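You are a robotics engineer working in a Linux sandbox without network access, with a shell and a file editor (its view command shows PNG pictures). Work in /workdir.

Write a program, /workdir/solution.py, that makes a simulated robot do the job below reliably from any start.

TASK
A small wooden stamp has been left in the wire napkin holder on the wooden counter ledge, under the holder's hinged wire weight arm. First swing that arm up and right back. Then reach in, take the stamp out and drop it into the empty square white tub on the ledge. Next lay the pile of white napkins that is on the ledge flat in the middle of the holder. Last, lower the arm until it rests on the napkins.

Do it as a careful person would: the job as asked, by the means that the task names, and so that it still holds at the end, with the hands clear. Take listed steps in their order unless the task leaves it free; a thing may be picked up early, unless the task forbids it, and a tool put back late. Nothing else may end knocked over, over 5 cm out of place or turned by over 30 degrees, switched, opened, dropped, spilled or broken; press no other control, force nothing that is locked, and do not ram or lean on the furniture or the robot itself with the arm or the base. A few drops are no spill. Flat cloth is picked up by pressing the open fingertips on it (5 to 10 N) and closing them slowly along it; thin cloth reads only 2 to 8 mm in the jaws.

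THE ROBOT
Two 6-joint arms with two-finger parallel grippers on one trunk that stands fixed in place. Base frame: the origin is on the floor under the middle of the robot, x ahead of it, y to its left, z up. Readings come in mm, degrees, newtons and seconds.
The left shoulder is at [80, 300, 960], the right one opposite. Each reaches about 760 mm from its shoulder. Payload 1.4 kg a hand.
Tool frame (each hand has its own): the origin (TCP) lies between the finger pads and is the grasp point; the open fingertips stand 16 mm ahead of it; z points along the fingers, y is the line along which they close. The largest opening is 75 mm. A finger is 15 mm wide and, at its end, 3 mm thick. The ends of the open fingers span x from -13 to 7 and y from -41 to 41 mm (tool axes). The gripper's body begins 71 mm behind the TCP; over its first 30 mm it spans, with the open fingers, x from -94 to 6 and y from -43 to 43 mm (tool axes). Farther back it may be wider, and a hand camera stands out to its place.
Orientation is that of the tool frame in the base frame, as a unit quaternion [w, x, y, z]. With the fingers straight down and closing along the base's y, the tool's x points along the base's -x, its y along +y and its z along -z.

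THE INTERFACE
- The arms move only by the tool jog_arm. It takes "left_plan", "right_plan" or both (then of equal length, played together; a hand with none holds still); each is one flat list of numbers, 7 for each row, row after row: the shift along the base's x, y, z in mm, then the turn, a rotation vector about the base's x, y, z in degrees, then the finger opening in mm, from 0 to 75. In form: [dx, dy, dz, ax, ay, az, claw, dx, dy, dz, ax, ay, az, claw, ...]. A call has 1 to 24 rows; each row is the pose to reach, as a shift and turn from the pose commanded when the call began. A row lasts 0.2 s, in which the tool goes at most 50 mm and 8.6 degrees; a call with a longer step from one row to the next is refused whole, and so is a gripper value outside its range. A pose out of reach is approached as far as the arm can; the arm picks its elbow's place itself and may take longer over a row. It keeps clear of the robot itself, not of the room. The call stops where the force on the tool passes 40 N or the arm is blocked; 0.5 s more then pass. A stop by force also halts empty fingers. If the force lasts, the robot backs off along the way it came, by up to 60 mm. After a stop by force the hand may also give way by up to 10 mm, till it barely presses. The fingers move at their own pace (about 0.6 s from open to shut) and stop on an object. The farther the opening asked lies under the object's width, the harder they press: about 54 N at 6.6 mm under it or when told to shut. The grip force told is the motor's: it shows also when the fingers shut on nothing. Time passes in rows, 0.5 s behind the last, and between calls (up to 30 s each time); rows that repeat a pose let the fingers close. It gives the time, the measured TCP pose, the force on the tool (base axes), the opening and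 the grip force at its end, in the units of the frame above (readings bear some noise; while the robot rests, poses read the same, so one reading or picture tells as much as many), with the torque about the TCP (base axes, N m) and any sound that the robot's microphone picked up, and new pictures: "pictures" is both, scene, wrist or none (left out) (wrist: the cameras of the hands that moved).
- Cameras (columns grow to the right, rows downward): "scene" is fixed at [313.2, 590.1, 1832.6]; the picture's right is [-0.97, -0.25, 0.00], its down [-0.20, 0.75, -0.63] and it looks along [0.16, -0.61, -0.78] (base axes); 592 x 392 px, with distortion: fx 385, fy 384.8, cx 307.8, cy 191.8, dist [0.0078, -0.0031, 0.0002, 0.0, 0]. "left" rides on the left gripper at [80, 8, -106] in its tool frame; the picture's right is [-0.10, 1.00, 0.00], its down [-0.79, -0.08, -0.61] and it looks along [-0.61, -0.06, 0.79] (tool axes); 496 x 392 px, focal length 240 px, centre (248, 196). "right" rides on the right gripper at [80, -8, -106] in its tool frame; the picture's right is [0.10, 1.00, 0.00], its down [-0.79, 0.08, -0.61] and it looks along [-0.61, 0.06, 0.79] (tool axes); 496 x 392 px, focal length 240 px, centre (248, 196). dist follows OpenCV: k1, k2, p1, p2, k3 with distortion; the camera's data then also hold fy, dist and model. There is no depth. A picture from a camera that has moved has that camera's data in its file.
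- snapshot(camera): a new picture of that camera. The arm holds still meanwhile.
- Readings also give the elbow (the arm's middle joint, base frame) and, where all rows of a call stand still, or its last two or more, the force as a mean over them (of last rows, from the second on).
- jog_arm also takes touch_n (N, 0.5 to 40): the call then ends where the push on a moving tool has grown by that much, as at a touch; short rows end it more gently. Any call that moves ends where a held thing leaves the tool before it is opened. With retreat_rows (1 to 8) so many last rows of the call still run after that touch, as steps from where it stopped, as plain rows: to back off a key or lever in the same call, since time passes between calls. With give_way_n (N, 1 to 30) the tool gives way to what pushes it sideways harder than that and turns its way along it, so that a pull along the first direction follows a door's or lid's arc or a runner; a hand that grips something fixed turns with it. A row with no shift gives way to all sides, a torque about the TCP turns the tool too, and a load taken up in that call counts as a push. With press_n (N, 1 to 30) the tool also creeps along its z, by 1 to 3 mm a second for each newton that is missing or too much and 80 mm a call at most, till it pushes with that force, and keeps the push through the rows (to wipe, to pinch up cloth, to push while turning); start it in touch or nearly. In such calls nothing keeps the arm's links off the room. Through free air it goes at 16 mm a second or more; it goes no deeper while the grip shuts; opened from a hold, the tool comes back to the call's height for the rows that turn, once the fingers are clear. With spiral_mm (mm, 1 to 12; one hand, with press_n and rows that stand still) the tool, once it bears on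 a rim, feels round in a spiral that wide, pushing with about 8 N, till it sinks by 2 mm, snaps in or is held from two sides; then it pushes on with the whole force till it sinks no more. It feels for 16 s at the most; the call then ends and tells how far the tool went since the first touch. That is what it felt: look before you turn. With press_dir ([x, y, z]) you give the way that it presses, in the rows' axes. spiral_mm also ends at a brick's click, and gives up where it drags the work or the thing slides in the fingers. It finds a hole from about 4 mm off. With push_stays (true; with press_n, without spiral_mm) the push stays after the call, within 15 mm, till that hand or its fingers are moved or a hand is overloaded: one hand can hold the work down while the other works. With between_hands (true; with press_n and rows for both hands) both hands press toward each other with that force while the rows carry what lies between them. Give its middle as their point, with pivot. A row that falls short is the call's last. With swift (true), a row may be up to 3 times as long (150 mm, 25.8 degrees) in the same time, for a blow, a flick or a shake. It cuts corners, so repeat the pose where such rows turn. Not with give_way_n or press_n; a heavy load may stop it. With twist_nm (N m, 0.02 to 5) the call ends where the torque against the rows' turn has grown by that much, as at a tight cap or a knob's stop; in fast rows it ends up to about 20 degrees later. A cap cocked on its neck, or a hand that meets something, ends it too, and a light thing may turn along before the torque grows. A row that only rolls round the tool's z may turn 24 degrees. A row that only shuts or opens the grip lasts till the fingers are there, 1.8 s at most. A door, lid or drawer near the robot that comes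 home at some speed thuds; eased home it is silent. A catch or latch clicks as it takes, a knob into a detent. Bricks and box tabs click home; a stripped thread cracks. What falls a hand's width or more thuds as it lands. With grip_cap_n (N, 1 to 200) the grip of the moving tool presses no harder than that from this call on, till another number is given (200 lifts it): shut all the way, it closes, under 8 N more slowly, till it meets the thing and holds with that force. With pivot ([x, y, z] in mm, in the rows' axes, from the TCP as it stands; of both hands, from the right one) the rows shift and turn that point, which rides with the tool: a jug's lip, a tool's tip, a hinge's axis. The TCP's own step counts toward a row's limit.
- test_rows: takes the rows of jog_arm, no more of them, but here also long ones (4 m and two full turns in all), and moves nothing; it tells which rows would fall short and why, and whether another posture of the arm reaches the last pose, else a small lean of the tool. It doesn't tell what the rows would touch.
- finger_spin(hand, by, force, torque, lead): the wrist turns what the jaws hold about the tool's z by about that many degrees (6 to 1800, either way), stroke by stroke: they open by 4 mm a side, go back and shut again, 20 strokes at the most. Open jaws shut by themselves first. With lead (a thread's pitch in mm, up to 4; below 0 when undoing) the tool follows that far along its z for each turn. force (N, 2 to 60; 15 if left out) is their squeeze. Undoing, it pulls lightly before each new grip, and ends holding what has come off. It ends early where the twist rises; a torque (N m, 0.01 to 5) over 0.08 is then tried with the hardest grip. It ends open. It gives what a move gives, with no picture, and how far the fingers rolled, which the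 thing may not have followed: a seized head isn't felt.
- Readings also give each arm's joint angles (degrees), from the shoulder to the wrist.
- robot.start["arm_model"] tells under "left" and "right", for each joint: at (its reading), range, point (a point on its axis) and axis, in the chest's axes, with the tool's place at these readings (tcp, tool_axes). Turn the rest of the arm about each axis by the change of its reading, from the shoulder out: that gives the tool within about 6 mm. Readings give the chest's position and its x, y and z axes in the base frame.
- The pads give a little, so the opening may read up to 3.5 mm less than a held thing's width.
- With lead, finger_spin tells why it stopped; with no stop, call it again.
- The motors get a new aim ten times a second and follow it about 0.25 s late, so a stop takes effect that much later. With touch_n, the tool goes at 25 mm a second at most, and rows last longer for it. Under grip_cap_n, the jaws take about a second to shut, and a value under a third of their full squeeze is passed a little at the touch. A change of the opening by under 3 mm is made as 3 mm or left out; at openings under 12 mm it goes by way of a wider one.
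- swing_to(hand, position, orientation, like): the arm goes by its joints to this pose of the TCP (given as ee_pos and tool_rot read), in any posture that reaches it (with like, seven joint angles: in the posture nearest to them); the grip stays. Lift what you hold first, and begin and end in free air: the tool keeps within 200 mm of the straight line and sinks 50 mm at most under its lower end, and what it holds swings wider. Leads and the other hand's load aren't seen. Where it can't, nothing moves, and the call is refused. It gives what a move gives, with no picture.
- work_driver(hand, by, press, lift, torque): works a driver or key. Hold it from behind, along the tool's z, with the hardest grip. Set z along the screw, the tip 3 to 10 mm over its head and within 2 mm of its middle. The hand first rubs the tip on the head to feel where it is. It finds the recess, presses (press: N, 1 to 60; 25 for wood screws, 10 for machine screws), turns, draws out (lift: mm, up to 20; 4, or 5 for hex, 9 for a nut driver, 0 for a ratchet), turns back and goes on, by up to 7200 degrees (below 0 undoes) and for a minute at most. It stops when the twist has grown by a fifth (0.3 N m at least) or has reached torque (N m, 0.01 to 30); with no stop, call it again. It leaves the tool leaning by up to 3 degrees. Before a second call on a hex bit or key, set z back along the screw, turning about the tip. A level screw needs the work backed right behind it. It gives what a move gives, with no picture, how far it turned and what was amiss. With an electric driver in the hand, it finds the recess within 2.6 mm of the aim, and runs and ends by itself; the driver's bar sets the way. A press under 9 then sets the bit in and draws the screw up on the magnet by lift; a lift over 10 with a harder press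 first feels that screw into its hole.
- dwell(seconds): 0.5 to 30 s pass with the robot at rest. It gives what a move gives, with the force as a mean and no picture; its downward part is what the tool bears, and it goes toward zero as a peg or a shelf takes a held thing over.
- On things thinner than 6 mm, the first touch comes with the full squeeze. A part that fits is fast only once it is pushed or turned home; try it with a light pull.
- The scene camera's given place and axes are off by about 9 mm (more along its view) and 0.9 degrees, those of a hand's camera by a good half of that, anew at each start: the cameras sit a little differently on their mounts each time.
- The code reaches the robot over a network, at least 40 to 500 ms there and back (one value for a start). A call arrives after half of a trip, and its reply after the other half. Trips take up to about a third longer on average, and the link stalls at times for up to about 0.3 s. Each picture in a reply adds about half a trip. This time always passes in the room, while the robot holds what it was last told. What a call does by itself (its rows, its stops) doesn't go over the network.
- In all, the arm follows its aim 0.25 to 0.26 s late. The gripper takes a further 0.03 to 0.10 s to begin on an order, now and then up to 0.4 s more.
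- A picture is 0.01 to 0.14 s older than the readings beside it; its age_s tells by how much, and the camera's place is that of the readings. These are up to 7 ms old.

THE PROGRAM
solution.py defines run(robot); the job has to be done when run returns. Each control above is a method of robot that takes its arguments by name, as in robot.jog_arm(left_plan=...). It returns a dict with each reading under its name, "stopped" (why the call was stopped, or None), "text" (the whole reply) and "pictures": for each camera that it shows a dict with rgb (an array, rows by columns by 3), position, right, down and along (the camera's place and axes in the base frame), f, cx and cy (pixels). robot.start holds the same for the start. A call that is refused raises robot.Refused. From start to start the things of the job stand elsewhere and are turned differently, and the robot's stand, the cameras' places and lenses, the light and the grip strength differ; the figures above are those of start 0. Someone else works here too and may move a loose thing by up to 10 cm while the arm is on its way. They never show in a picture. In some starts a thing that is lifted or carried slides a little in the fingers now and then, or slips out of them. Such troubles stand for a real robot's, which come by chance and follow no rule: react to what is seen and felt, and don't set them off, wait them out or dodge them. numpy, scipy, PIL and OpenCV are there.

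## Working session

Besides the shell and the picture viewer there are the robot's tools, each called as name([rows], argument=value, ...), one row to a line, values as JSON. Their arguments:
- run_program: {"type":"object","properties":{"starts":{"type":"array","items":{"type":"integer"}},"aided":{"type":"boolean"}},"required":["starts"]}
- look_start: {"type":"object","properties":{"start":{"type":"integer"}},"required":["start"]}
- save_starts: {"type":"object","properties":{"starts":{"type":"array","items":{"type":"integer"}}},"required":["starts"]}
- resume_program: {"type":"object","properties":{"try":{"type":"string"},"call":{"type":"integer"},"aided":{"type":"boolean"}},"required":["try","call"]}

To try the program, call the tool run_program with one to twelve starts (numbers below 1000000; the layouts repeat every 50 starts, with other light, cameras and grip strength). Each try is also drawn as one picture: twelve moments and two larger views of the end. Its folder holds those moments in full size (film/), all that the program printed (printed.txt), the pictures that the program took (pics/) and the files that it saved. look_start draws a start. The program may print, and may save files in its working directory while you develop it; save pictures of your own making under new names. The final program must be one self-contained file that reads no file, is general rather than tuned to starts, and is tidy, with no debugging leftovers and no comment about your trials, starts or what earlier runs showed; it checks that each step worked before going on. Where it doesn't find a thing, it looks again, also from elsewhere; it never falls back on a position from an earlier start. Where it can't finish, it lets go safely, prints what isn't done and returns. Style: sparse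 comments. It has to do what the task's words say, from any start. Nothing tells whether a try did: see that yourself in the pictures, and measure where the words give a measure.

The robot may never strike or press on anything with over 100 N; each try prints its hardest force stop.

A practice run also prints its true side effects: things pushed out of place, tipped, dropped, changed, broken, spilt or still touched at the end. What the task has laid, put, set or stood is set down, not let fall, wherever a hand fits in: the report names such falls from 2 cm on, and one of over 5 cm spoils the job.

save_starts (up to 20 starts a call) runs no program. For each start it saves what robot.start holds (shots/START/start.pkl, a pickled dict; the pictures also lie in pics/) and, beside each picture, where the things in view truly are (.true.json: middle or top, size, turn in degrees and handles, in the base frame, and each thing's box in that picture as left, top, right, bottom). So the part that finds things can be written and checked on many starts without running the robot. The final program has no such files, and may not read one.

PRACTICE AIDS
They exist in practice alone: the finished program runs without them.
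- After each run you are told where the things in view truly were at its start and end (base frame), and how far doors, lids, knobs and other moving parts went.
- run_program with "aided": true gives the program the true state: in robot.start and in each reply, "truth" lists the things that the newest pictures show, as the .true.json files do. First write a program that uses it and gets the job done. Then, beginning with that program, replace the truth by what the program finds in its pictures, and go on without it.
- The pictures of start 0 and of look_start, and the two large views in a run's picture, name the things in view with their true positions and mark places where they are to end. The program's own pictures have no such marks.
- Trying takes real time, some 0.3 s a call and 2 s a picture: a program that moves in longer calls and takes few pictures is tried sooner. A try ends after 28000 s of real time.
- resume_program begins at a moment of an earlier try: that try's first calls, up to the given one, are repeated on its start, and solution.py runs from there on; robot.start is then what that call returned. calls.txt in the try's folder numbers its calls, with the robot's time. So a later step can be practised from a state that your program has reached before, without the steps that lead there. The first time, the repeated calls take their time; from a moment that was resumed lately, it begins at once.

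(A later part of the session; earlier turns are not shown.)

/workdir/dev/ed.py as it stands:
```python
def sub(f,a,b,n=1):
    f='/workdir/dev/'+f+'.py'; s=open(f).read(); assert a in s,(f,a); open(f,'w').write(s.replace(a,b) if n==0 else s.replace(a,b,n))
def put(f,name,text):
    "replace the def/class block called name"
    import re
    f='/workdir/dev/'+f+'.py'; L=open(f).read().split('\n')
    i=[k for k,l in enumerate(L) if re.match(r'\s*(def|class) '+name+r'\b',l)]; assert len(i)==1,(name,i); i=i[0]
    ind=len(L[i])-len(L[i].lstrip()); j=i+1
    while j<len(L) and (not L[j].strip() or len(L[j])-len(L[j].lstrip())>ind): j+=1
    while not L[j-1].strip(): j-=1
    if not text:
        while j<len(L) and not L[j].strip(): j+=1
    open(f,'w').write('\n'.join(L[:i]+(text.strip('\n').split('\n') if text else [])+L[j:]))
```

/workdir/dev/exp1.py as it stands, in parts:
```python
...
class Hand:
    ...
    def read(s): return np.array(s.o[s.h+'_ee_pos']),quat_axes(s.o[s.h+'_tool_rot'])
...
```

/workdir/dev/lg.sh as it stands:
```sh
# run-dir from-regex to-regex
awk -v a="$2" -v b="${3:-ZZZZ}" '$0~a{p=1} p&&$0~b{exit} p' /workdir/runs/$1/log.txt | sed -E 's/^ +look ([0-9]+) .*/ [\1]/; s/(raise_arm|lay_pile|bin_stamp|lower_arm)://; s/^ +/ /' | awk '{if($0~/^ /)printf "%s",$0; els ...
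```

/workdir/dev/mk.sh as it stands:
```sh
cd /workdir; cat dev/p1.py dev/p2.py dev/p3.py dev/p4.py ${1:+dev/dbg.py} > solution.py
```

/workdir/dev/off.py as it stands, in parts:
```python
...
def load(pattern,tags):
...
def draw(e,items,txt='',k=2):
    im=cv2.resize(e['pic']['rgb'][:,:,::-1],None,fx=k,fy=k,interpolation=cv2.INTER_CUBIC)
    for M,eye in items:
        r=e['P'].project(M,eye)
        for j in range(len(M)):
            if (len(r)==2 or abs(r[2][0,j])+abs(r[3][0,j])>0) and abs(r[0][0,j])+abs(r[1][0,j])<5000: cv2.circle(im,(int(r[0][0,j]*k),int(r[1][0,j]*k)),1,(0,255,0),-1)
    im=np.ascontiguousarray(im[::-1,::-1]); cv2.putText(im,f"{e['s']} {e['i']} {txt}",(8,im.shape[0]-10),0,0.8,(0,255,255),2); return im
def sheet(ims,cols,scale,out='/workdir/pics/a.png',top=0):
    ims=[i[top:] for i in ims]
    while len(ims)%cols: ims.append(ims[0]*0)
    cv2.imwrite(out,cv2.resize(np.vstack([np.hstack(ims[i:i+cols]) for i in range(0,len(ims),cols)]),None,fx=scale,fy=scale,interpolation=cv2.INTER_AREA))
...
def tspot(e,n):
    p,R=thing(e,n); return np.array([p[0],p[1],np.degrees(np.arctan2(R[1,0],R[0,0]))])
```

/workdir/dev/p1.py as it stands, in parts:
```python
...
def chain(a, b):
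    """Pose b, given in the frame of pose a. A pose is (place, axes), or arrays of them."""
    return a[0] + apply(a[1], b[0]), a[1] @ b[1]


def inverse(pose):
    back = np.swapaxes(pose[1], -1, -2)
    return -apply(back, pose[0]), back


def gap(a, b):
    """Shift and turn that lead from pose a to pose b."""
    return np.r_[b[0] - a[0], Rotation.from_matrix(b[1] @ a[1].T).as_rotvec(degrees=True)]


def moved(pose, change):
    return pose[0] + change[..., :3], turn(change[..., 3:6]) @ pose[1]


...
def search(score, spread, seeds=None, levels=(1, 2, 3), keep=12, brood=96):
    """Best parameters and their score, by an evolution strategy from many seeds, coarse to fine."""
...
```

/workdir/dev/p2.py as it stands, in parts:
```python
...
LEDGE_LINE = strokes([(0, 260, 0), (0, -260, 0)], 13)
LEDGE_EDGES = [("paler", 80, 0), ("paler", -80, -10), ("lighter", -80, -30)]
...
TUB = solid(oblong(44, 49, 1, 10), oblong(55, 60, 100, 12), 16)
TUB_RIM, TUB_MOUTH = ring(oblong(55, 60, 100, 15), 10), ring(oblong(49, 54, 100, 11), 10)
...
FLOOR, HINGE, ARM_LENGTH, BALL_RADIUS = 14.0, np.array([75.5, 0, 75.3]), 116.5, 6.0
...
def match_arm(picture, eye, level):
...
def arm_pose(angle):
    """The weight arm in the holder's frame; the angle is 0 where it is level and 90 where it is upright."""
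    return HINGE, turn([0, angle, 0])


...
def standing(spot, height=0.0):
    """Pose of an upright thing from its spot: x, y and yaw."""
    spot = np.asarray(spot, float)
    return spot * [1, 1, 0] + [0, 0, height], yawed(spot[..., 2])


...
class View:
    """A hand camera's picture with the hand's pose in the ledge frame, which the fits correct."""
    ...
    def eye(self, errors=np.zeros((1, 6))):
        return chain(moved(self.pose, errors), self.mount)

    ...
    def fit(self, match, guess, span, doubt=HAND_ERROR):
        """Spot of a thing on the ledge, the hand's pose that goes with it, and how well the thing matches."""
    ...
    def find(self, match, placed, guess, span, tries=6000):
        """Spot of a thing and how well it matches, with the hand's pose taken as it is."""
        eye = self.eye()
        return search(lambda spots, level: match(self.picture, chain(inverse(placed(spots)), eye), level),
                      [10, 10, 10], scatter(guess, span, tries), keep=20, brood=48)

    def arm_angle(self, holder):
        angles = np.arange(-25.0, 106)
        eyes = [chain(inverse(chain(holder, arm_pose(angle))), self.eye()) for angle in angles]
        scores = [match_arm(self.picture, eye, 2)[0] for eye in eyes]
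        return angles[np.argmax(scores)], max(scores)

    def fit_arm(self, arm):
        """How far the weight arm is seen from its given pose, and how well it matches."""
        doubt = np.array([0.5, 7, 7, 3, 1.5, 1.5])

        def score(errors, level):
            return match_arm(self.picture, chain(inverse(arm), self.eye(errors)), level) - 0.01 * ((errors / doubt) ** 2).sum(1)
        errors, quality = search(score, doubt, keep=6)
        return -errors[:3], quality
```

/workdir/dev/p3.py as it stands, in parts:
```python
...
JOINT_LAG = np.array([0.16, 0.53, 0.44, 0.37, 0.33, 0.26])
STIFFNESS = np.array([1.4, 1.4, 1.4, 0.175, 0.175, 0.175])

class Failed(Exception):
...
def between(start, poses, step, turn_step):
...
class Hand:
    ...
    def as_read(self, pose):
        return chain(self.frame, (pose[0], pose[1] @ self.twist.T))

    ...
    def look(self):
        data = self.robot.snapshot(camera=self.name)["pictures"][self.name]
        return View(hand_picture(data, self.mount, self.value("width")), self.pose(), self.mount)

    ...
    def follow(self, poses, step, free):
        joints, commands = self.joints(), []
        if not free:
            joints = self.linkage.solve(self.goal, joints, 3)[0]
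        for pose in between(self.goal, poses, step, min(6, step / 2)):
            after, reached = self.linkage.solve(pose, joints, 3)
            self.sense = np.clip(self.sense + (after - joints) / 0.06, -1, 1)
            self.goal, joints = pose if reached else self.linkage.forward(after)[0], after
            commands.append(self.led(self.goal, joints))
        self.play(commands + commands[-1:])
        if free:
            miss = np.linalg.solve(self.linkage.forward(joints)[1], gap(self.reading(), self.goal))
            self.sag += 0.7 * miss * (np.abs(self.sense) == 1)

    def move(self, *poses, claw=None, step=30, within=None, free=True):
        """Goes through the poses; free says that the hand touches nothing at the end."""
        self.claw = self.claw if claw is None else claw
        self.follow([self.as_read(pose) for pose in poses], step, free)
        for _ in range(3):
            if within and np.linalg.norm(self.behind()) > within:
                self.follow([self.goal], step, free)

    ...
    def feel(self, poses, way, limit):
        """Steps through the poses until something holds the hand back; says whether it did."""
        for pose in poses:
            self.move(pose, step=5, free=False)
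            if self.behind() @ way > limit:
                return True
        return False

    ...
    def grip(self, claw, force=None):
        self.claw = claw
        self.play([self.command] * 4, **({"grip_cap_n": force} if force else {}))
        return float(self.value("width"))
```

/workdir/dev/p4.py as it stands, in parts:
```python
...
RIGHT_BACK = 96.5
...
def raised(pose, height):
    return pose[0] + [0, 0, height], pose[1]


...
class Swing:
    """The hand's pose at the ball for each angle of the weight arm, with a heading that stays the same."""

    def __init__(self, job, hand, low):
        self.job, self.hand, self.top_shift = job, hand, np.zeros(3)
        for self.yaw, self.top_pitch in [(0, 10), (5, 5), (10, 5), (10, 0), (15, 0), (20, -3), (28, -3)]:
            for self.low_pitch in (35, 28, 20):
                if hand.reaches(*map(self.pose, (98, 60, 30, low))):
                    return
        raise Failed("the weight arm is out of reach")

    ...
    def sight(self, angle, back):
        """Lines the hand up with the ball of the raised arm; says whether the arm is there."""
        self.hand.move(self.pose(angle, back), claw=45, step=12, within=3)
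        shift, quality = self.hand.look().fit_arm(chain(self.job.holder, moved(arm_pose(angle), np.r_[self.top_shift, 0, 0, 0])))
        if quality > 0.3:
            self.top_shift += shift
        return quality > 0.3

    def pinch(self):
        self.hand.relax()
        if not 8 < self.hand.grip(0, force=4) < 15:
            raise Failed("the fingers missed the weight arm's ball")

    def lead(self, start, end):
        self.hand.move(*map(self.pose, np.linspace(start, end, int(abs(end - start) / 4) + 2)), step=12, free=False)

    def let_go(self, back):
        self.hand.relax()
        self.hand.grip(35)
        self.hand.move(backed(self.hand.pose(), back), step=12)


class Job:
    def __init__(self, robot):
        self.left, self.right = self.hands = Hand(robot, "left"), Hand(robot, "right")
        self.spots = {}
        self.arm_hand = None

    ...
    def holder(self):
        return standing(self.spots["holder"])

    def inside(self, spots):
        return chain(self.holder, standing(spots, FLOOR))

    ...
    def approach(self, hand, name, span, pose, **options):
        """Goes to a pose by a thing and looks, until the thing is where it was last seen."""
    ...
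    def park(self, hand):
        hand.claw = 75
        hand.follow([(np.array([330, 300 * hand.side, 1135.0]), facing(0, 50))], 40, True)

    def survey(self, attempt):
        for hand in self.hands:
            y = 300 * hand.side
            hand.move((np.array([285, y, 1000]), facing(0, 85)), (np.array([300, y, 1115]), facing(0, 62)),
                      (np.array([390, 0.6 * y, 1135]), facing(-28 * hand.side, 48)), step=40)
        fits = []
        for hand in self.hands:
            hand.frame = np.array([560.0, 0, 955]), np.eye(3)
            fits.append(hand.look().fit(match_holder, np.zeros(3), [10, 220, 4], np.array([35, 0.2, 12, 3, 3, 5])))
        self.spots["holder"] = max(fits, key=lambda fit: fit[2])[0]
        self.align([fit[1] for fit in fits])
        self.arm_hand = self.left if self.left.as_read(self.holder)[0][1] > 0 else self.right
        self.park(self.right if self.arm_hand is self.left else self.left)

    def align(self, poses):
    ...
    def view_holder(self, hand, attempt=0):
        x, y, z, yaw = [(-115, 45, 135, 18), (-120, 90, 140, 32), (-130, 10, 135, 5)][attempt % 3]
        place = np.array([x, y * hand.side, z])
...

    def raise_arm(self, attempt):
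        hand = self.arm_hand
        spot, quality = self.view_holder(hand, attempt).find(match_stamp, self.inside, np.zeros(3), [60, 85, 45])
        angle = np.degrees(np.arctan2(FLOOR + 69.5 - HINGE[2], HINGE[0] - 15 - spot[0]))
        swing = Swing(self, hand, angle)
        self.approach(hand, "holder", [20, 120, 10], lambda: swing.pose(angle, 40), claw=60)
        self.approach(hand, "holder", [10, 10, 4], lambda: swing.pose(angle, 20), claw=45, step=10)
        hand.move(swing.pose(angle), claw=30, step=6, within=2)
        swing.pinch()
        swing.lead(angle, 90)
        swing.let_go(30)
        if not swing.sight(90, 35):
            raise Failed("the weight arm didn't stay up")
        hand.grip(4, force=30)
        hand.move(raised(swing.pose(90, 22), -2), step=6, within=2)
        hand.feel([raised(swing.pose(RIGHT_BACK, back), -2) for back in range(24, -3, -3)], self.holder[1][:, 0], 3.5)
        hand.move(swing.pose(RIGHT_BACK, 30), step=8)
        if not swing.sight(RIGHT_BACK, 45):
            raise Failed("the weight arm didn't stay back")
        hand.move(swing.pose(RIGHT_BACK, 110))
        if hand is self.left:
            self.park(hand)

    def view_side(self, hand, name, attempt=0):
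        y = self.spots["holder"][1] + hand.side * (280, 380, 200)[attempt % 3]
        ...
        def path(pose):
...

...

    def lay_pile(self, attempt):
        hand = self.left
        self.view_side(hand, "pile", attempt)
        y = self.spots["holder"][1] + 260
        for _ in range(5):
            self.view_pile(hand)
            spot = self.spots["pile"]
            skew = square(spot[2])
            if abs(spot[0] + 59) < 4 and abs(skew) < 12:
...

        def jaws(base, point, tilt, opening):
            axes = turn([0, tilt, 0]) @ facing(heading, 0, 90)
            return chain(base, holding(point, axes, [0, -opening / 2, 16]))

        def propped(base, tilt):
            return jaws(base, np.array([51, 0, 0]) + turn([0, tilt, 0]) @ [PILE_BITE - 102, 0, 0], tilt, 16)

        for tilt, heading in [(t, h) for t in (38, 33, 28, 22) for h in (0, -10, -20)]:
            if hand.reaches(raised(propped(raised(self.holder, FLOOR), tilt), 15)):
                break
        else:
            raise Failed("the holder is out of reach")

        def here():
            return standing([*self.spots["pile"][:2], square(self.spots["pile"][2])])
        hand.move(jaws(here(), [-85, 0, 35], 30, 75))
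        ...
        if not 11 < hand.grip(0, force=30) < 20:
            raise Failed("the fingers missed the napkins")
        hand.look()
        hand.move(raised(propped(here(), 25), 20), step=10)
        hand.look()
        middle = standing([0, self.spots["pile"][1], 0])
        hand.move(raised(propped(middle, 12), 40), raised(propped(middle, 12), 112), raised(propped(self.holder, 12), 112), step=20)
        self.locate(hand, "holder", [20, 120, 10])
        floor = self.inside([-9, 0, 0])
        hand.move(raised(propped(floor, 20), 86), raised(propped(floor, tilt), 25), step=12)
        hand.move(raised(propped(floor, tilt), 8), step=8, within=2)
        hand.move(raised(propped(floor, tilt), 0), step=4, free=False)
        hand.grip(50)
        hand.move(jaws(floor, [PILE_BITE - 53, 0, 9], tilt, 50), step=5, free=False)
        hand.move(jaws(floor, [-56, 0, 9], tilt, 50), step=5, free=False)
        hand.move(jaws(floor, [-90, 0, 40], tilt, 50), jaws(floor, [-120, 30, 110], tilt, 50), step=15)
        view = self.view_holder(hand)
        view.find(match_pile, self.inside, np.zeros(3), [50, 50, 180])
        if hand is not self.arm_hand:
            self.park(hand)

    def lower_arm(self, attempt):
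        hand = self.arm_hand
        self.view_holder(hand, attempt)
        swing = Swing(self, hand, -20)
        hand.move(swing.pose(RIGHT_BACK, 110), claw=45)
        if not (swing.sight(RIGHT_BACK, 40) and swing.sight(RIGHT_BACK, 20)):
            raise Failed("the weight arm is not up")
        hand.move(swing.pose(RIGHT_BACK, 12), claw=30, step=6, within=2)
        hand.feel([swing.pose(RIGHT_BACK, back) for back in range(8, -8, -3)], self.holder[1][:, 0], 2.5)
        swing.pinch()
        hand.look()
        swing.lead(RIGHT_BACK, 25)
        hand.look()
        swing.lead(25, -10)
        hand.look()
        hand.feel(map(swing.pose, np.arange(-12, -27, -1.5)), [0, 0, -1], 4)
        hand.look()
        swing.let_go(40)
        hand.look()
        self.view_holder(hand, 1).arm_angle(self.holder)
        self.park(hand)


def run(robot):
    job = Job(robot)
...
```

```bash
cd /workdir && python - <<'EOF'
import sys; sys.path.insert(0,'dev')
from ed import *
put('p2','fit_arm','''
    def fit_arm(self, arm):
        """How far the weight arm is seen from its given pose, and how well it matches."""
        doubt = np.array([0.5, 7, 9, 2.5, 1.5, 1.5])

        def match(errors, level):
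            return match_arm(self.picture, chain(inverse(arm), self.eye(errors)), level)
        errors = search(lambda errors, level: match(errors, level) - 0.008 * ((errors / doubt) ** 2).sum(1), doubt)[0]
        return -errors[:3], float(match(errors[None], 3)[0])
''')
sub('p3','''        for pose in between(self.goal, poses, step, min(6, step / 2)):
''','''        *path, last, end = self.goal, *between(self.goal, poses, step, min(6, step / 2))
        for pose in [*path, last, *(moved(last, gap(last, end) * share) for share in EASING)][1:]:
''')
sub('p3','STIFFNESS =','EASING = (0.5, 0.78, 0.92, 1.0)\nSTIFFNESS =')
sub('p4','job, hand, np.zeros(3)\n','job, hand, np.array([0, 0, 4.0])\n')
sub('p4','def __init__(self, job, hand, low):','def __init__(self, job, hand):')
sub('p4','(98, 60, 30, low)','(98, 60, 30, 0, -20)')
put('p4','sight','''
    def sight(self, angle):
        """Looks for the ball of the raised arm and notes its place; says whether it is there."""
        arm = chain(self.job.holder, moved(arm_pose(angle), np.r_[self.top_shift, 0, 0, 0]))
        shift, quality = self.hand.look().fit_arm(arm)
        if quality > 0.4:
            self.top_shift += shift
        return quality > 0.4

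    def close_in(self, angle):
        self.job.approach(self.hand, "holder", [20, 120, 10], lambda: self.pose(angle, 40), claw=60)
        self.job.approach(self.hand, "holder", [10, 10, 4], lambda: self.pose(angle, 20), claw=45, step=10)

    def advance(self, first, last, drop=0):
        """Goes ahead at the top until the hand is held back, and takes that as the ball's distance."""
        way = self.job.holder[1][:, 0]
        if not self.hand.feel([raised(self.pose(RIGHT_BACK, back), -drop) for back in range(first, last - 15, -3)], way, 3.2):
            raise Failed("the weight arm's stop wasn't felt")
        self.top_shift[0] += (self.hand.pose()[0] - self.pose(RIGHT_BACK, last)[0]) @ way
''')
put('p4','raise_arm','''
    def raise_arm(self, attempt):
        swing, hand = self.swing, self.swing.hand
        spot, quality = self.view_holder(hand, attempt).find(match_stamp, self.inside, np.zeros(3), [60, 85, 45])
        angle = np.degrees(np.arctan2(FLOOR + 69.5 - HINGE[2], HINGE[0] - 15 - spot[0]))
        swing.close_in(angle)
        hand.move(swing.pose(angle), claw=30, step=6, within=2)
        swing.pinch()
        swing.lead(angle, 90)
        swing.let_go(30)
        hand.move(swing.pose(90, 40), claw=60, step=10)
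        if not swing.sight(90):
            raise Failed("the weight arm didn't stay up")
        hand.grip(4, force=30)
        hand.move(raised(swing.pose(90, 25), -2), step=6, within=2)
        swing.advance(27, 13, drop=2)
        hand.move(swing.pose(RIGHT_BACK, 30), step=8)
        hand.move(swing.pose(RIGHT_BACK, 45), claw=60, step=8)
        if not swing.sight(RIGHT_BACK):
            raise Failed("the weight arm didn't stay back")
        hand.move(swing.pose(RIGHT_BACK, 110))
        if hand is self.left:
            self.park(hand)
''')
put('p4','lower_arm','''
    def lower_arm(self, attempt):
        swing, hand = self.swing, self.swing.hand
        self.view_holder(hand, attempt)
        swing.close_in(10)
        hand.move(swing.pose(RIGHT_BACK, 100), swing.pose(RIGHT_BACK, 45), claw=60, step=20)
        if not swing.sight(RIGHT_BACK):
            raise Failed("the weight arm is not up")
        hand.move(swing.pose(RIGHT_BACK, 20), claw=45, step=8, within=2)
        swing.sight(RIGHT_BACK)
        swing.advance(12, 0)
        swing.sight(RIGHT_BACK)
        swing.pinch()
        hand.look()
        swing.lead(RIGHT_BACK, 25)
        swing.lead(25, -10)
        hand.feel(map(swing.pose, np.arange(-12, -27, -1.2)), [0, 0, -1], 3)
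        swing.let_go(40)
        self.view_holder(hand, 1).arm_angle(self.holder)
        hand.move(swing.pose(RIGHT_BACK, 100), swing.pose(RIGHT_BACK, 45), claw=60, step=20)
        swing.sight(RIGHT_BACK)
        hand.move(swing.pose(RIGHT_BACK, 110))
        self.park(hand)
''')
sub('p4','self.arm_hand = None','self.swing = None')
sub('p4','''        self.arm_hand = self.left if self.left.as_read(self.holder)[0][1] > 0 else self.right
        self.park(self.right if self.arm_hand is self.left else self.left)
''','''        nearer, other = self.hands if self.left.as_read(self.holder)[0][1] > 0 else self.hands[::-1]
        self.swing = Swing(self, nearer)
        self.park(other)
''')
sub('p4','self.arm_hand','self.swing.hand')
sub('p4','for t in (38, 33, 28, 22)','for t in (28, 23, 33)')
sub('p4','self.inside([-9, 0, 0])','self.inside([-6, 0, 0])')
sub('p4','[-56, 0, 9]','[-59, 0, 9]')
s=open('dev/p4.py').read(); a=s.index('def lay_pile'); b=s.index('def lower_arm')
open('dev/p4.py','w').write(s[:a]+s[a:b].replace('        hand.look()\n','')+s[b:])
EOF
sh dev/mk.sh d; cat > dev/sm.py <<'EOF'
import sys,glob,re,numpy as np
# per run: true state at the end of each step
for f in sorted(glob.glob(f'/workdir/runs/{sys.argv[1]}_*/log.txt'),key=lambda f:int(f.split('start')[1].split('/')[0])):
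    T={}; out=[]; step=None; qs=[]
    def st():
        if not T: return ''
        g=lambda k:np.array(T[k][0]); h=g('holder'); s='H(%.0f %.0f y%s t%s)'%(*h[:2],*T['holder'][1:])
        if step=='raise_arm': return f"a{T['arm']} {s}"
        if step=='bin_stamp': return 'S-T(%.0f %.0f %.0f t%s) T(%.0f %.0f)'%(*(g('stamp')-g('tub')),T['stamp'][2],*(g('tub')-T0)[:2])
        if step=='lay_pile': return 'P-H(%.0f %.0f z%.0f y%.0f t%s)'%(*(g('pile')-h)[:2],g('pile')[2],(float(T['pile'][1])+45)%90-45,T['pile'][2])
        if step=='lower_arm': return f"a{T['arm']} {s} P-H(%.0f %.0f)"%tuple((g('pile')-h)[:2])
        return ''
    for l in open(f):
        if 'TRUE' in l:
            for k,p,y,t in re.findall(r'(\w+) \(([^)]*)\) y(\S+) t(\S+)',l):
                if k=='tub' and k not in T: T0=np.array(p.split(),float)
                T[k]=[float(v) for v in p.split()],y,t
            m=re.search(r'arm (\S+)',l)
            if m: T['arm']=m[1]
            continue
        m=re.match(r'[LR] (?:\w+:\d+/)?(survey|raise_arm|bin_stamp|lay_pile|lower_arm)',l)
        if m and m[1]!=step: out.append(st()); step=m[1]
        if 'FAILED' in l: out.append('!!'+l[7:].strip()+'!!')
        m=re.search(r'fit_arm \((\S+) (\S+) (\S+)\) q (\S+)',l)
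        if m and len(sys.argv)>2: qs.append('%.0f,%.0f/%s'%(float(m[2]),float(m[3]),m[4][2:]))
    out.append(st()); print(f.split('start')[1].split('/')[0],' | '.join(o for o in out if o).replace(' t0','').replace(' y0','').replace(' y-0',''),*qs)
EOF
python dev/sm.py 014 1
```

```text
0 a96.0 H(2 -0) | S-T(-15 0 -12) T(1 0) | P-H(0 0 z22) | a-18.9 H(9 1) P-H(0 -1) 1,2/58 1,1/63 -1,3/61 -0,2/60
2 a94.9 H(5 4) | S-T(-9 0 -12) T(-3 -3) | P-H(14 -2 z22) | a-19.5 H(17 11) P-H(21 1) -3,9/62 -0,2/68 -3,-9/39 -3,14/38
21 a95.6 H(3 1) | S-T(-8 3 -12) T(-4 -7) | P-H(5 -0 z22 y-1) | a-18.9 H(8 4) P-H(6 0) -0,8/61 -0,0/62 -7,8/63 1,1/59
```

run_program(starts=[1,2,3,4,5,6,7,8], aided=true)

```text
start 1: the program ran to its end; ended at 142 s after 62 calls; force stops 0; side effects: board tub was pushed out of place; napkin rack was pushed out of place; stamp is still touched; picture: runs/015_start1/film.png
truly, at the start (base frame, mm): napkin weight arm middle [598.0, 106.0, 1030.0], turned to 32.1 degrees (shut 0.0, open 130.0); loyalty stamp middle [590.0, 95.0, 994.0], turned 6.0 degrees; plastic tub middle [619.0, -88.0, 996.0], turned -57.0 degrees; napkin pile middle [524.0, 392.0, 954.0], turned 84.0 degrees; wire napkin holder middle [592.0, 106.0, 991.0], turned 6.0 degrees; vinegar bottle middle [706.0, 285.0, 979.0], turned -49.0 degrees; oil bottle middle [732.0, 375.0, 943.0], turned 6.0 degrees; tip tin middle [687.0, 522.0, 913.0], turned -44.0 degrees
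truly, at the end (base frame, mm): napkin weight arm middle [605.0, -202.0, 992.0], turned to -0.0 degrees (shut 0.0, open 130.0); loyalty stamp middle [687.0, -226.0, 1102.0], turned -14.0 degrees; plastic tub middle [657.0, -400.0, 996.0], turned -49.0 degrees; napkin pile middle [524.0, 392.0, 954.0], turned 84.0 degrees; wire napkin holder middle [604.0, -214.0, 991.0], turned 85.0 degrees; salad wrap middle [926.0, -109.0, 859.0], turned -72.0 degrees; salad roll middle [887.0, -417.0, 859.0], turned 97.0 degrees; salad wrap middle [922.0, 12.0, 915.0], turned -74.0 degrees; salad roll platter middle [932.0, -402.0, 838.0], turned 96.0 degrees; napkin pile middle [966.0, -340.0, 1398.0], turned 16.0 degrees; napkin dispenser middle [803.0, -25.0, 1457.0], turned -16.0 degrees; salad wrap middle [908.0, 27.0, 859.0], turned -79.0 degrees; wrap platter middle [928.0, -11.0, 838.0], turned 96.0 degrees; salad roll middle [982.0, -427.0, 859.0], turned 95.0 degrees; vinegar bottle middle [706.0, 285.0, 979.0], turned -49.0 degrees; napkin pile middle [966.0, -340.0, 1434.0], turned 16.0 degrees
truly, parts that move: napkin weight arm turns from 0 (shut) to 130 (open) degrees: 32.1 at the start, -0 to 130 on the way, -0 at the end
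failed the tub doesn't stay in its place

start 2: the program ran to its end; ended at 289 s after 142 calls; force stops 0; side effects: none; picture: runs/015_start2/film.png
truly, at the start (base frame, mm): napkin weight arm middle [559.0, -1.0, 1032.0], turned to 32.1 degrees (shut 0.0, open 130.0); loyalty stamp middle [550.0, -11.0, 996.0], turned 0.0 degrees; plastic tub middle [555.0, -256.0, 998.0], turned 127.0 degrees; napkin pile middle [542.0, 295.0, 956.0], turned 66.0 degrees; wire napkin holder middle [552.0, -1.0, 994.0], turned 0.0 degrees; tip tin middle [688.0, 404.0, 916.0], turned -50.0 degrees; vinegar bottle middle [684.0, 166.0, 981.0], turned -55.0 degrees; oil bottle middle [719.0, 253.0, 946.0], turned 0.0 degrees
truly, at the end (base frame, mm): napkin weight arm middle [571.0, -4.0, 1000.0], turned to 5.8 degrees (shut 0.0, open 130.0); plastic tub middle [555.0, -258.0, 998.0], turned 127.0 degrees; napkin pile middle [567.0, -5.0, 970.0], turned 87.0 degrees; wire napkin holder middle [562.0, -4.0, 994.0], turned -1.0 degrees; vinegar bottle middle [684.0, 166.0, 981.0], turned -55.0 degrees; tip tin middle [688.0, 404.0, 916.0], turned -50.0 degrees; oil bottle middle [719.0, 253.0, 946.0], turned 0.0 degrees
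truly, parts that move: napkin weight arm turns from 0 (shut) to 130 (open) degrees: 32.1 at the start, 5.8 to 120.5 on the way, 5.8 at the end

start 3: the program ran to its end; ended at 304 s after 145 calls; force stops 0; side effects: none; picture: runs/015_start3/film.png
truly, at the start (base frame, mm): napkin weight arm middle [563.0, -4.0, 1044.0], turned to 32.1 degrees (shut 0.0, open 130.0); loyalty stamp middle [555.0, -14.0, 1008.0], turned 3.0 degrees; plastic tub middle [594.0, -188.0, 1010.0], turned 0.0 degrees; napkin pile middle [526.0, 207.0, 968.0], turned 136.0 degrees; wire napkin holder middle [557.0, -4.0, 1006.0], turned 3.0 degrees; tip tin middle [674.0, 407.0, 928.0], turned -47.0 degrees; vinegar bottle middle [681.0, 169.0, 993.0], turned -52.0 degrees; oil bottle middle [712.0, 258.0, 958.0], turned 3.0 degrees
truly, at the end (base frame, mm): napkin weight arm middle [580.0, -2.0, 1012.0], turned to 5.8 degrees (shut 0.0, open 130.0); loyalty stamp middle [568.0, -227.0, 1002.0], turned -26.0 degrees; plastic tub middle [585.0, -198.0, 1010.0], turned 1.0 degrees; napkin pile middle [567.0, -3.0, 982.0], turned 93.0 degrees; wire napkin holder middle [570.0, -3.0, 1006.0], turned 3.0 degrees; vinegar bottle middle [681.0, 169.0, 993.0], turned -52.0 degrees; tip tin middle [674.0, 407.0, 928.0], turned -47.0 degrees; oil bottle middle [712.0, 258.0, 958.0], turned 3.0 degrees
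truly, parts that move: napkin weight arm turns from 0 (shut) to 130 (open) degrees: 32.1 at the start, 5.8 to 121.6 on the way, 5.8 at the end

start 4: the program ran to its end; ended at 274 s after 136 calls; force stops 0; side effects: none; picture: runs/015_start4/film.png
truly, at the start (base frame, mm): napkin weight arm middle [600.0, -9.0, 1045.0], turned to 32.1 degrees (shut 0.0, open 130.0); loyalty stamp middle [591.0, -18.0, 1010.0], turned -6.0 degrees; plastic tub middle [544.0, -250.0, 1012.0], turned -122.0 degrees; napkin pile middle [608.0, 310.0, 970.0], turned 135.0 degrees; wire napkin holder middle [594.0, -8.0, 1007.0], turned -6.0 degrees; tip tin middle [770.0, 381.0, 929.0], turned -56.0 degrees; vinegar bottle middle [742.0, 145.0, 995.0], turned -61.0 degrees; oil bottle middle [785.0, 228.0, 959.0], turned -6.0 degrees
truly, at the end (base frame, mm): napkin weight arm middle [613.0, -10.0, 1014.0], turned to 5.8 degrees (shut 0.0, open 130.0); loyalty stamp middle [523.0, -255.0, 1000.0], turned -4.0 degrees; plastic tub middle [534.0, -262.0, 1012.0], turned -118.0 degrees; napkin pile middle [599.0, -17.0, 984.0], turned 172.0 degrees; wire napkin holder middle [604.0, -9.0, 1007.0], turned -6.0 degrees
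truly, parts that move: napkin weight arm turns from 0 (shut) to 130 (open) degrees: 32.1 at the start, 5.8 to 119.4 on the way, 5.8 at the end

start 5: the program ran to its end; ended at 268 s after 136 calls; force stops 0; side effects: none; picture: runs/015_start5/film.png
truly, at the start (base frame, mm): napkin weight arm middle [536.0, 44.0, 1048.0], turned to 32.1 degrees (shut 0.0, open 130.0); loyalty stamp middle [529.0, 33.0, 1012.0], turned 6.0 degrees; plastic tub middle [571.0, -239.0, 1014.0], turned 26.0 degrees; napkin pile middle [491.0, 290.0, 972.0], turned -122.0 degrees; wire napkin holder middle [530.0, 43.0, 1009.0], turned 6.0 degrees; vinegar bottle middle [643.0, 224.0, 997.0], turned -49.0 degrees; tip tin middle [621.0, 461.0, 931.0], turned -44.0 degrees; oil bottle middle [668.0, 314.0, 961.0], turned 6.0 degrees; salmon tin middle [727.0, 201.0, 888.0], turned -60.0 degrees; salmon tin middle [726.0, 201.0, 927.0], turned -18.0 degrees; salmon tin middle [726.0, 201.0, 966.0], turned -16.0 degrees; salmon tin middle [726.0, 201.0, 1005.0], turned -25.0 degrees
truly, at the end (base frame, mm): napkin weight arm middle [546.0, 41.0, 1016.0], turned to 5.8 degrees (shut 0.0, open 130.0); loyalty stamp middle [559.0, -248.0, 1002.0], turned -6.0 degrees; plastic tub middle [566.0, -242.0, 1014.0], turned 26.0 degrees; napkin pile middle [540.0, 44.0, 986.0], turned -85.0 degrees; wire napkin holder middle [537.0, 40.0, 1009.0], turned 6.0 degrees; vinegar bottle middle [643.0, 224.0, 997.0], turned -49.0 degrees; oil bottle middle [668.0, 314.0, 961.0], turned 6.0 degrees; tip tin middle [621.0, 461.0, 931.0], turned -44.0 degrees; salmon tin middle [726.0, 201.0, 1122.0], turned -1.0 degrees; salmon tin middle [727.0, 201.0, 1083.0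], turned -83.0 degrees; salmon tin middle [726.0, 201.0, 1044.0], turned -50.0 degrees; salmon tin middle [726.0, 201.0, 1005.0], turned -25.0 degrees; salmon tin middle [726.0, 201.0, 966.0], turned -16.0 degrees
truly, parts that move: napkin weight arm turns from 0 (shut) to 130 (open) degrees: 32.1 at the start, 5.8 to 121.9 on the way, 5.8 at the end

start 6: the program ran to its end; ended at 276 s after 137 calls; force stops 0; side effects: none; picture: runs/015_start6/film.png
truly, at the start (base frame, mm): napkin weight arm middle [530.0, 28.0, 1031.0], turned to 32.1 degrees (shut 0.0, open 130.0); loyalty stamp middle [522.0, 18.0, 995.0], turned 1.0 degrees; plastic tub middle [521.0, -282.0, 997.0], turned -50.0 degrees; napkin pile middle [497.0, 341.0, 955.0], turned -125.0 degrees; wire napkin holder middle [524.0, 28.0, 992.0], turned 1.0 degrees; vinegar bottle middle [654.0, 197.0, 980.0], turned -54.0 degrees; tip tin middle [655.0, 435.0, 915.0], turned -49.0 degrees; oil bottle middle [688.0, 284.0, 945.0], turned 1.0 degrees
truly, at the end (base frame, mm): napkin weight arm middle [542.0, 25.0, 999.0], turned to 5.8 degrees (shut 0.0, open 130.0); loyalty stamp middle [506.0, -285.0, 985.0], turned -10.0 degrees; plastic tub middle [522.0, -282.0, 997.0], turned -50.0 degrees; napkin pile middle [531.0, 19.0, 969.0], turned -90.0 degrees; wire napkin holder middle [532.0, 25.0, 992.0], turned 1.0 degrees; vinegar bottle middle [654.0, 197.0, 980.0], turned -54.0 degrees; oil bottle middle [688.0, 284.0, 945.0], turned 1.0 degrees; tip tin middle [655.0, 435.0, 915.0], turned -49.0 degrees; salmon tin middle [735.0, 166.0, 1106.0], turned -6.0 degrees; salmon tin middle [736.0, 166.0, 1067.0], turned -88.0 degrees; salmon tin middle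 [734.0, 166.0, 1028.0], turned -56.0 degrees
truly, parts that move: napkin weight arm turns from 0 (shut) to 130 (open) degrees: 32.1 at the start, 5.8 to 120.9 on the way, 5.8 at the end

start 7: the program ran to its end; ended at 117 s after 56 calls; force stops 1, the hardest at 44 N; side effects: stamp is still touched; picture: runs/015_start7/film.png
truly, at the start (base frame, mm): napkin weight arm middle [596.0, -22.0, 1034.0], turned to 32.1 degrees (shut 0.0, open 130.0); loyalty stamp middle [587.0, -32.0, 999.0], turned -5.0 degrees; plastic tub middle [557.0, -282.0, 1001.0], turned 95.0 degrees; napkin pile middle [619.0, 269.0, 959.0], turned -163.0 degrees; wire napkin holder middle [590.0, -22.0, 996.0], turned -5.0 degrees; tip tin middle [765.0, 368.0, 918.0], turned -55.0 degrees; vinegar bottle middle [738.0, 132.0, 984.0], turned -60.0 degrees; oil bottle middle [781.0, 215.0, 948.0], turned -5.0 degrees
truly, at the end (base frame, mm): napkin weight arm middle [675.0, -28.0, 1095.0], turned to 119.3 degrees (shut 0.0, open 130.0); loyalty stamp middle [630.0, -304.0, 1100.0], turned -4.0 degrees; plastic tub middle [559.0, -282.0, 1001.0], turned 95.0 degrees; napkin pile middle [619.0, 269.0, 959.0], turned -163.0 degrees; wire napkin holder middle [595.0, -22.0, 996.0], turned -4.0 degrees; salad wrap middle [876.0, -297.0, 864.0], turned -83.0 degrees; salad wrap middle [896.0, -178.0, 920.0], turned -85.0 degrees; salad wrap middle [885.0, -161.0, 864.0], turned -90.0 degrees; napkin dispenser middle [772.0, -191.0, 1462.0], turned -27.0 degrees; wrap platter middle [897.0, -202.0, 843.0], turned 85.0 degrees; salad roll middle [778.0, -592.0, 864.0], turned 85.0 degrees; salmon tin middle [814.0, 92.0, 1109.0], turned -13.0 degrees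; napkin pile middle [871.0, -532.0, 1403.0], turned 5.0 degrees; salmon tin middle [815.0, 92.0, 1070.0], turned -95.0 degrees; salad roll platter middle [825.0, -587.0, 843.0], turned 85.0 degrees; salmon tin middle [814.0, 93.0, 1031.0], turned -62.0 degrees
truly, parts that move: napkin weight arm turns from 0 (shut) to 130 (open) degrees: 32.1 at the start, 32.1 to 119.4 on the way, 119.3 at the end
failed the right hand was stopped (stopped in row 10 (right hand): the force on the tool passed its limit at 44 N (the readings are from after the stop); the commanded pose is now the measured one)

start 8: the program ran to its end; ended at 321 s after 154 calls; force stops 0; side effects: none; picture: runs/015_start8/film.png
truly, at the start (base frame, mm): napkin weight arm middle [594.0, 69.0, 1039.0], turned to 32.1 degrees (shut 0.0, open 130.0); loyalty stamp middle [587.0, 58.0, 1004.0], turned 6.0 degrees; plastic tub middle [642.0, -153.0, 1006.0], turned -3.0 degrees; napkin pile middle [543.0, 435.0, 964.0], turned -99.0 degrees; wire napkin holder middle [588.0, 69.0, 1001.0], turned 6.0 degrees; vinegar bottle middle [702.0, 249.0, 989.0], turned -49.0 degrees; tip tin middle [681.0, 486.0, 923.0], turned -44.0 degrees; oil bottle middle [727.0, 339.0, 953.0], turned 6.0 degrees
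truly, at the end (base frame, mm): napkin weight arm middle [612.0, 25.0, 1008.0], turned to 5.8 degrees (shut 0.0, open 130.0); loyalty stamp middle [621.0, -163.0, 994.0], turned -13.0 degrees; plastic tub middle [633.0, -156.0, 1006.0], turned -1.0 degrees; napkin pile middle [604.0, 22.0, 978.0], turned -80.0 degrees; wire napkin holder middle [602.0, 23.0, 1001.0], turned 11.0 degrees; vinegar bottle middle [702.0, 249.0, 989.0], turned -49.0 degrees; oil bottle middle [727.0, 339.0, 953.0], turned 6.0 degrees
truly, parts that move: napkin weight arm turns from 0 (shut) to 130 (open) degrees: 32.1 at the start, 5.8 to 122.3 on the way, 5.8 at the end
```

```bash
cd /workdir && python dev/sm.py 015 1; for s in 1 7; do sh dev/lg.sh 015_start$s bin_stamp lay_pile; done;  sh dev/lg.sh 015_start8 raise_arm | grep 'TRUE.*holder'
```

```text
1 a95.8 H(2 -1) | !!the tub doesn't stay in its place!! | S-T(48 170 106 t20) T(6 -314) -3,-2/59 0,0/63
2 a95.8 H(3 -2) | S-T(-5 -12 -12) T(0 -2) | P-H(4 -1 z22 y-3) | a-18.9 H(10 -3 y-1) P-H(5 -1) -1,-1/48 0,-1/63 4,0/60 0,1/52 1,-1/54 15,1/35
3 a96.9 H(0 0) | S-T(-18 -28 -8 t37) T(-10 -9) | P-H(-3 0 z22) | a-18.9 H(13 0) P-H(-3 0) 2,-2/82 -0,0/79 -2,-1/76 2,2/71 -3,-2/68 0,-7/32
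4 a94.6 H(5 2 y1) | S-T(-11 6 -12) T(-9 -13) | P-H(-4 -8 z22 y-1) | a-18.9 H(10 -0) P-H(-4 -8) -4,7/63 -1,3/51 -2,-1/50 1,-1/58 -4,-3/62 5,-1/34
5 a97.2 H(-0 -3) | S-T(-8 -5 -12) T(-5 -2) | P-H(3 4 z22 y-2) | a-18.9 H(7 -4) P-H(3 4) -0,2/64 0,-1/63 6,-2/68 1,1/67 1,-2/59 18,-4/33
6 a96.2 H(2 -2) | S-T(-16 -3 -12) T(1 0) | P-H(-2 -7 z22 y-1) | a-18.9 H(8 -3) P-H(-1 -6) -3,-4/57 0,0/56 -2,-0/65 -0,1/64 1,-2/65 17,-6/35
7 a94.6 H(5 0 y1) | !!the right hand was stopped (stopped in row 10 (right hand): the force on the tool passed its limit at 44 N (the readings are from after the stop); the commanded pose is now the measured one)!! | S-T(65 -14 93 t7) T(2 0) 2,2/57 -2,1/46
8 a96.0 H(2 -0) | S-T(-13 -5 -12) T(-9 -2) | P-H(-0 -1 z22 y6) | a-18.9 H(9 -47 y5) P-H(2 -1) -2,0/59 1,-1/70 7,-2/64 -1,1/87 1,-1/70 8,-2/35

R 2/view_side:2 (-140 -190 174) p50 lag (-0.0 -0.4 1.0) w75.1 [7] fit tub (4.1 -115 28) err (2.7 -0.0 3.3 -1.1 0.8 -0.7) q 0.79
R 3/view_holder:3 (-113 45 135) p45 lag (0.9 -0.3 0.1) w75.1 [8] fit holder (3.1 88 -0.2) err (0.5 -0.0 -7.4 0.8 -0.5 1.6) q 0.81 find stamp (0.5 -8.2 1.6) q 0.81
R 9/approach:4 (-40 64 89) p30 lag (1.1 0.1 -0.5) w75.1 [9] fit holder (3.8 82 -0.0) err (-1.1 0.0 -0.8 -1.2 0.7 -0.0) q 0.95 find stamp (0.6 -8.2 -0.2) q 0.87
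R 12 (3.6 75 66) p30 lag (-0.7 -1.3 -3.0) w65.0
R 12 (3.9 74 59) p30 lag (-1.0 -0.2 4.7) w65.0
R 12 (2.6 74 61) p30 lag (0.3 0.1 2.8) w65.0
R 12 (3.5 74 61) p30 lag (-0.6 0.0 2.3) w65.0
R 13 (3.1 74 59) p30 lag (0.3 -0.5 2.1) w65.0 TRUE stamp (-1.1 -10.9 49) y0 t1
R 14 (2.3 73 63) p30 lag (1.2 0.6 -2.3) w29.6 TRUE stamp (-2.2 -11.8 93) y0 t3
R 16 (0.4 73 108) p27 lag (1.2 -0.5 -15.5) w29.6 TRUE arm 105.3 holder (-22 -107 60) y23 t9 stamp (-37 -191 137) y-9 t5 tub (17.5 -261 50) y-67 t0
R 17 (-35 -111 146) p43 lag (2.0 -3.6 25) w29.3 [10] fit tub (25 -185 112) err (1.6 0.0 6.2 1.2 0.8 0.9) q 0.65 TRUE arm 100.1 holder (-17.2 -177 67) y30 t14 stamp (1.4 -261 144) y-9 t10 tub (14.5 -339 50) y-60 t0
R 19/approach:4 (8.5 -183 159) p38 lag (4.3 -2.0 6.6) w29.0 [11] fit tub (27 -258 32) err (1.8 0.0 -2.7 -0.2 -0.3 -1.3) q 0.49 TRUE arm 105.3 holder (-22 -255 69) y34 t14 stamp (6.6 -337 149) y-8 t17 tub (13.2 -421 50) y-55 t0
R 19/approach:4 (17.1 -259 161) p36 lag (-1.9 0.7 4.2) w29.0 [12] fit tub (32 -334 37) err (-9.0 -0.0 5.1 2.4 -0.7 2.6) q 0.47 TRUE holder (-22 -332 74) y36 t17 stamp (14.2 -411 156) y-10 t21 tub (12.9 -502 50) y-53 t0 pile (327 -
R 19/approach:4 (17.5 -333 173) p33 lag (3.2 -0.4 -7.6) w29.0 [13] fit tub (96 -218 136) err (-3.1 -0.1 -0.3 -0.2 1.1 2.6) q 0.46 TRUE arm -24.7 holder (-21 -320 45) y79 t0 stamp (61 -340 156) y-20 t20 tub (13.1 -510 50) y-55 t0
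R 19/approach:4 (63 -258 173) p25 lag (22 41 -8.1) w28.7 [14] fit tub (134 -331 201) err (0.3 -0.0 -7.4 -0.5 -1.7 -0.1) q 0.47
FAILED the tub doesn't stay in its place


R 2/view_side:2 (-140 -287 176) p50 lag (-0.0 -0.7 -1.3) w74.9 [7] fit tub (-8.2 -267 -81) err (9.8 0.0 3.2 0.6 0.9 0.0) q 0.81
R 3/view_holder:3 (-114 -53 138) p47 lag (-0.2 -0.5 -3.3) w74.9 [8] fit holder (4.3 -1.9 0.9) err (-8.1 -0.0 -0.3 -0.5 -0.8 -0.8) q 0.89 find stamp (1.1 -8.3 1.0) q 0.78
R 9/approach:4 (-39 -18.9 94) p35 lag (2.6 1.3 -2.0) w74.9 [9] fit holder (5.5 -4.5 2.3) err (0.7 0.0 -2.5 0.5 0.4 1.8) q 1.05 find stamp (-0.9 -9.9 1.3) q 0.87
R 12 (4.7 -12.7 64) p35 lag (-1.4 -2.1 -0.1) w65.2
R 12 (3.1 -16.0 58) p36 lag (0.2 1.3 5.7) w65.2
R 12 (3.7 -14.2 60) p35 lag (-0.4 -0.6 3.2) w65.2
R 12 (3.4 -15.0 65) p35 lag (-0.1 0.2 -1.9) w65.2
R 13 (4.5 -15.1 65) p35 lag (-1.1 0.1 0.1) w65.2 TRUE stamp (2.8 -8.8 48) y0 t1
R 14 (4.0 -15.9 63) p35 lag (-0.6 1.0 2.0) w29.5 TRUE stamp (0.8 -8.0 80) y1 t1
R 16 (2.5 -14.8 94) p35 lag (0.8 0.0 -0.9) w29.5 TRUE stamp (-46 -259 156) y-9 t11
R 17 (-46 -266 169) p45 lag (0.5 -1.2 2.7) w29.5 [10] fit tub (-11.8 -269 -80) err (13.0 0.0 -6.2 -0.3 -0.2 -1.4) q 0.58 TRUE stamp (-35 -264 162) y-8 t10
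R 19/approach:4 (-22 -270 168) p45 lag (-1.8 1.4 -2.6) w29.5 [11] fit tub (51 -364 -155) err (6.4 -0.0 -5.3 0.5 0.1 0.4) q 0.53 TRUE stamp (22 -355 167) y-8 t7 pile (328 -481 488) y10 t0
R 19/approach:4 (39 -362 168) p42 lag (0.7 -1.2 -2.6) w29.5 [12] fit tub (121 -251 -90) err (-0.0 0.0 8.4 2.2 1.3 0.0) q 0.72 TRUE stamp (73 -271 158) y-12 t6 pile (328 -481 452) y10 t0
R 19/approach:4 (90 -275 169) p33 lag (19.8 24 -3.3) w29.5 [13] fit tub (183 -369 -10.2) err (-0.7 0.0 -0.2 0.6 -0.0 -0.1) q 0.60 TRUE stamp (59 -276 143) y1 t7 tub (-6.2 -262 50) y100 t0
FAILED the right hand was stopped (stopped in row 10 (right hand): the force on the tool passed its limit at 44 N (the readings are from after the stop); the commanded pose is now the measured one)
R 19/approach:4 (76 -285 154) p37 lag (0.0 0.0 0.0) w29.5 stops so far: 1, the hardest at 44 N stopped in row 10 (right hand): the force on the tool passed its limit at 44 N (the readings are from after the stop); the commanded po

L 6 (-46 50 96) p33 lag (0.2 0.2 -0.2) w11.6 TRUE arm 88.8 holder (2.0 -0.2 45) y-0 t0 stamp (-0.1 -10.0 48) y-0 t0
R 16 (0.2 30 91) p30 lag (1.0 -0.2 2.6) w30.0 TRUE arm 97.5 holder (-0.1 -47 45) y7 t0 stamp (-8.4 -227 149) y-10 t4
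L 11 (75 21 189) p8 lag (0.5 0.3 -0.1) w45.9 TRUE arm 97.1 holder (0.3 -44 45) y8 t0 pile (1.0 -46 22) y-83 t0
L 11 (76 19.0 188) p8 lag (-0.5 2.2 0.1) w11.3 [30] TRUE arm 23.4 holder (7.3 -44 45) y6 t0 pile (7.2 -45 22) y-85 t0
L 13 (-40 0.5 122) p29 lag (2.3 -1.1 5.4) w11.6 TRUE arm -13.6 holder (8.2 -45 45) y6 t0 pile (8.1 -46 22) y-85 t0
L 15 (-42 -0.9 44) p34 lag (0.1 -1.3 1.1) w11.6 TRUE arm -16.2 holder (8.1 -46 45) y6 t0 pile (10.0 -47 21) y-85 t0
L 15 (-41 -1.2 44) p34 lag (1.0 -0.8 -2.9) w11.6 TRUE arm -16.2 holder (9.0 -47 45) y5 t0 pile (10.9 -48 21) y-86 t0
```

```bash
cd /workdir && cat > dev/c17.py <<'EOF'
from off import *
ims=[]
for e in load(sys.argv[1],lambda t,i:t.startswith(('bin_stamp:18','bin_stamp:19','bin_stamp:25','bin_stamp:2/')) and i<13):
    v=View(e['P'],e['belief'],e['mt']); t=tspot(e,'plastic tub'); t[1]=e['spots']['tub'][1] if e['i']>7 else t[1]+e['spots']['holder'][1]
    sp,v.pose,q=v.fit(match_tub,t,[3,15,2]); print(e['s'],e['i'],sp-t,gap(e['belief'],v.pose),round(q,2))
    eye=chain(inverse(standing(sp)),v.eye())
    ims.append(draw(e,[(TUB,eye),(TUB_MOUTH,eye)]+[(LEDGE_LINE+[x,sp[1],z,0,0,0],v.eye()) for _,x,z in LEDGE_EDGES]))
sheet(ims,4,0.42,top=150)
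EOF
OMP_NUM_THREADS=1 python dev/c17.py '015_start[34]'; grep -h 'TRUE.*pile' runs/015_start5/log.txt | head -4 | cut -c1-200; grep -B3 'TRUE.*pile' runs/015_start5/log.txt | sed -n 3,9p | cut -c1-150
```

```text
3 7 [-0.5 -2.9 -0.1] [ 2.9  0.   2.2 -1.7  0.1 -1.2] 0.81
3 10 [-3.9  2.6  0.3] [ 9.  -0.  -5.7 -0.4 -0.1 -1.4] 0.66
3 11 [-2.7  0.6  0.5] [ 0.1 -0.   0.1 -0.   0.3  0. ] 0.63
3 12 [ -2.9 -10.5  -0.2] [-1.4  0.  -4.  -0.9  0.2 -1.8] 0.84
4 7 [ -4.7 -12.   -1.2] [-7.9  0.   3.6  1.4  1.4 -3. ] 0.81
4 10 [-0.   7.4  0.2] [ 5.3 -0.  -2.6  1.1  0.4 -1.6] 0.52
4 11 [ 0.4  1.3 -0.2] [ 1.3 -0.   0.3  0.1  0.1 -0.5] 0.51
4 12 [  0.5 -12.9   1. ] [ -6.6   0.  -12.1   0.3   2.5   2. ] 0.74
      TRUE arm 7.4 holder (0.0 0.0 45) y-0 t0 stamp (-2.1 -9.8 48) y-0 t0 tub (9.1 -285 50) y20 t0 pile (-11.1 250 8.0) y-128 t0
      TRUE pile (-11.1 250 7.0) y-128 t0
      TRUE pile (-24 297 7.0) y-103 t0
      TRUE pile (-24 297 8.0) y-103 t0
--
   look 15 l drag:15/approach:5/locate:2
   fit pile (-11.8 283 232) err (1.6 -0.0 0.5 -0.0 0.1 1.3) q 0.91
L lay_pile:11/drag:16 (-9.5 283 39) p60 lag (-0.3 0.5 0.2) w70.0
      TRUE pile (-11.1 250 7.0) y-128 t0
L lay_pile:11/drag:17 (-12.4 284 32) p60 lag (2.6 0.2 -0.8) w70.0
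      TRUE pile (-24 297 7.0) y-103 t0
```

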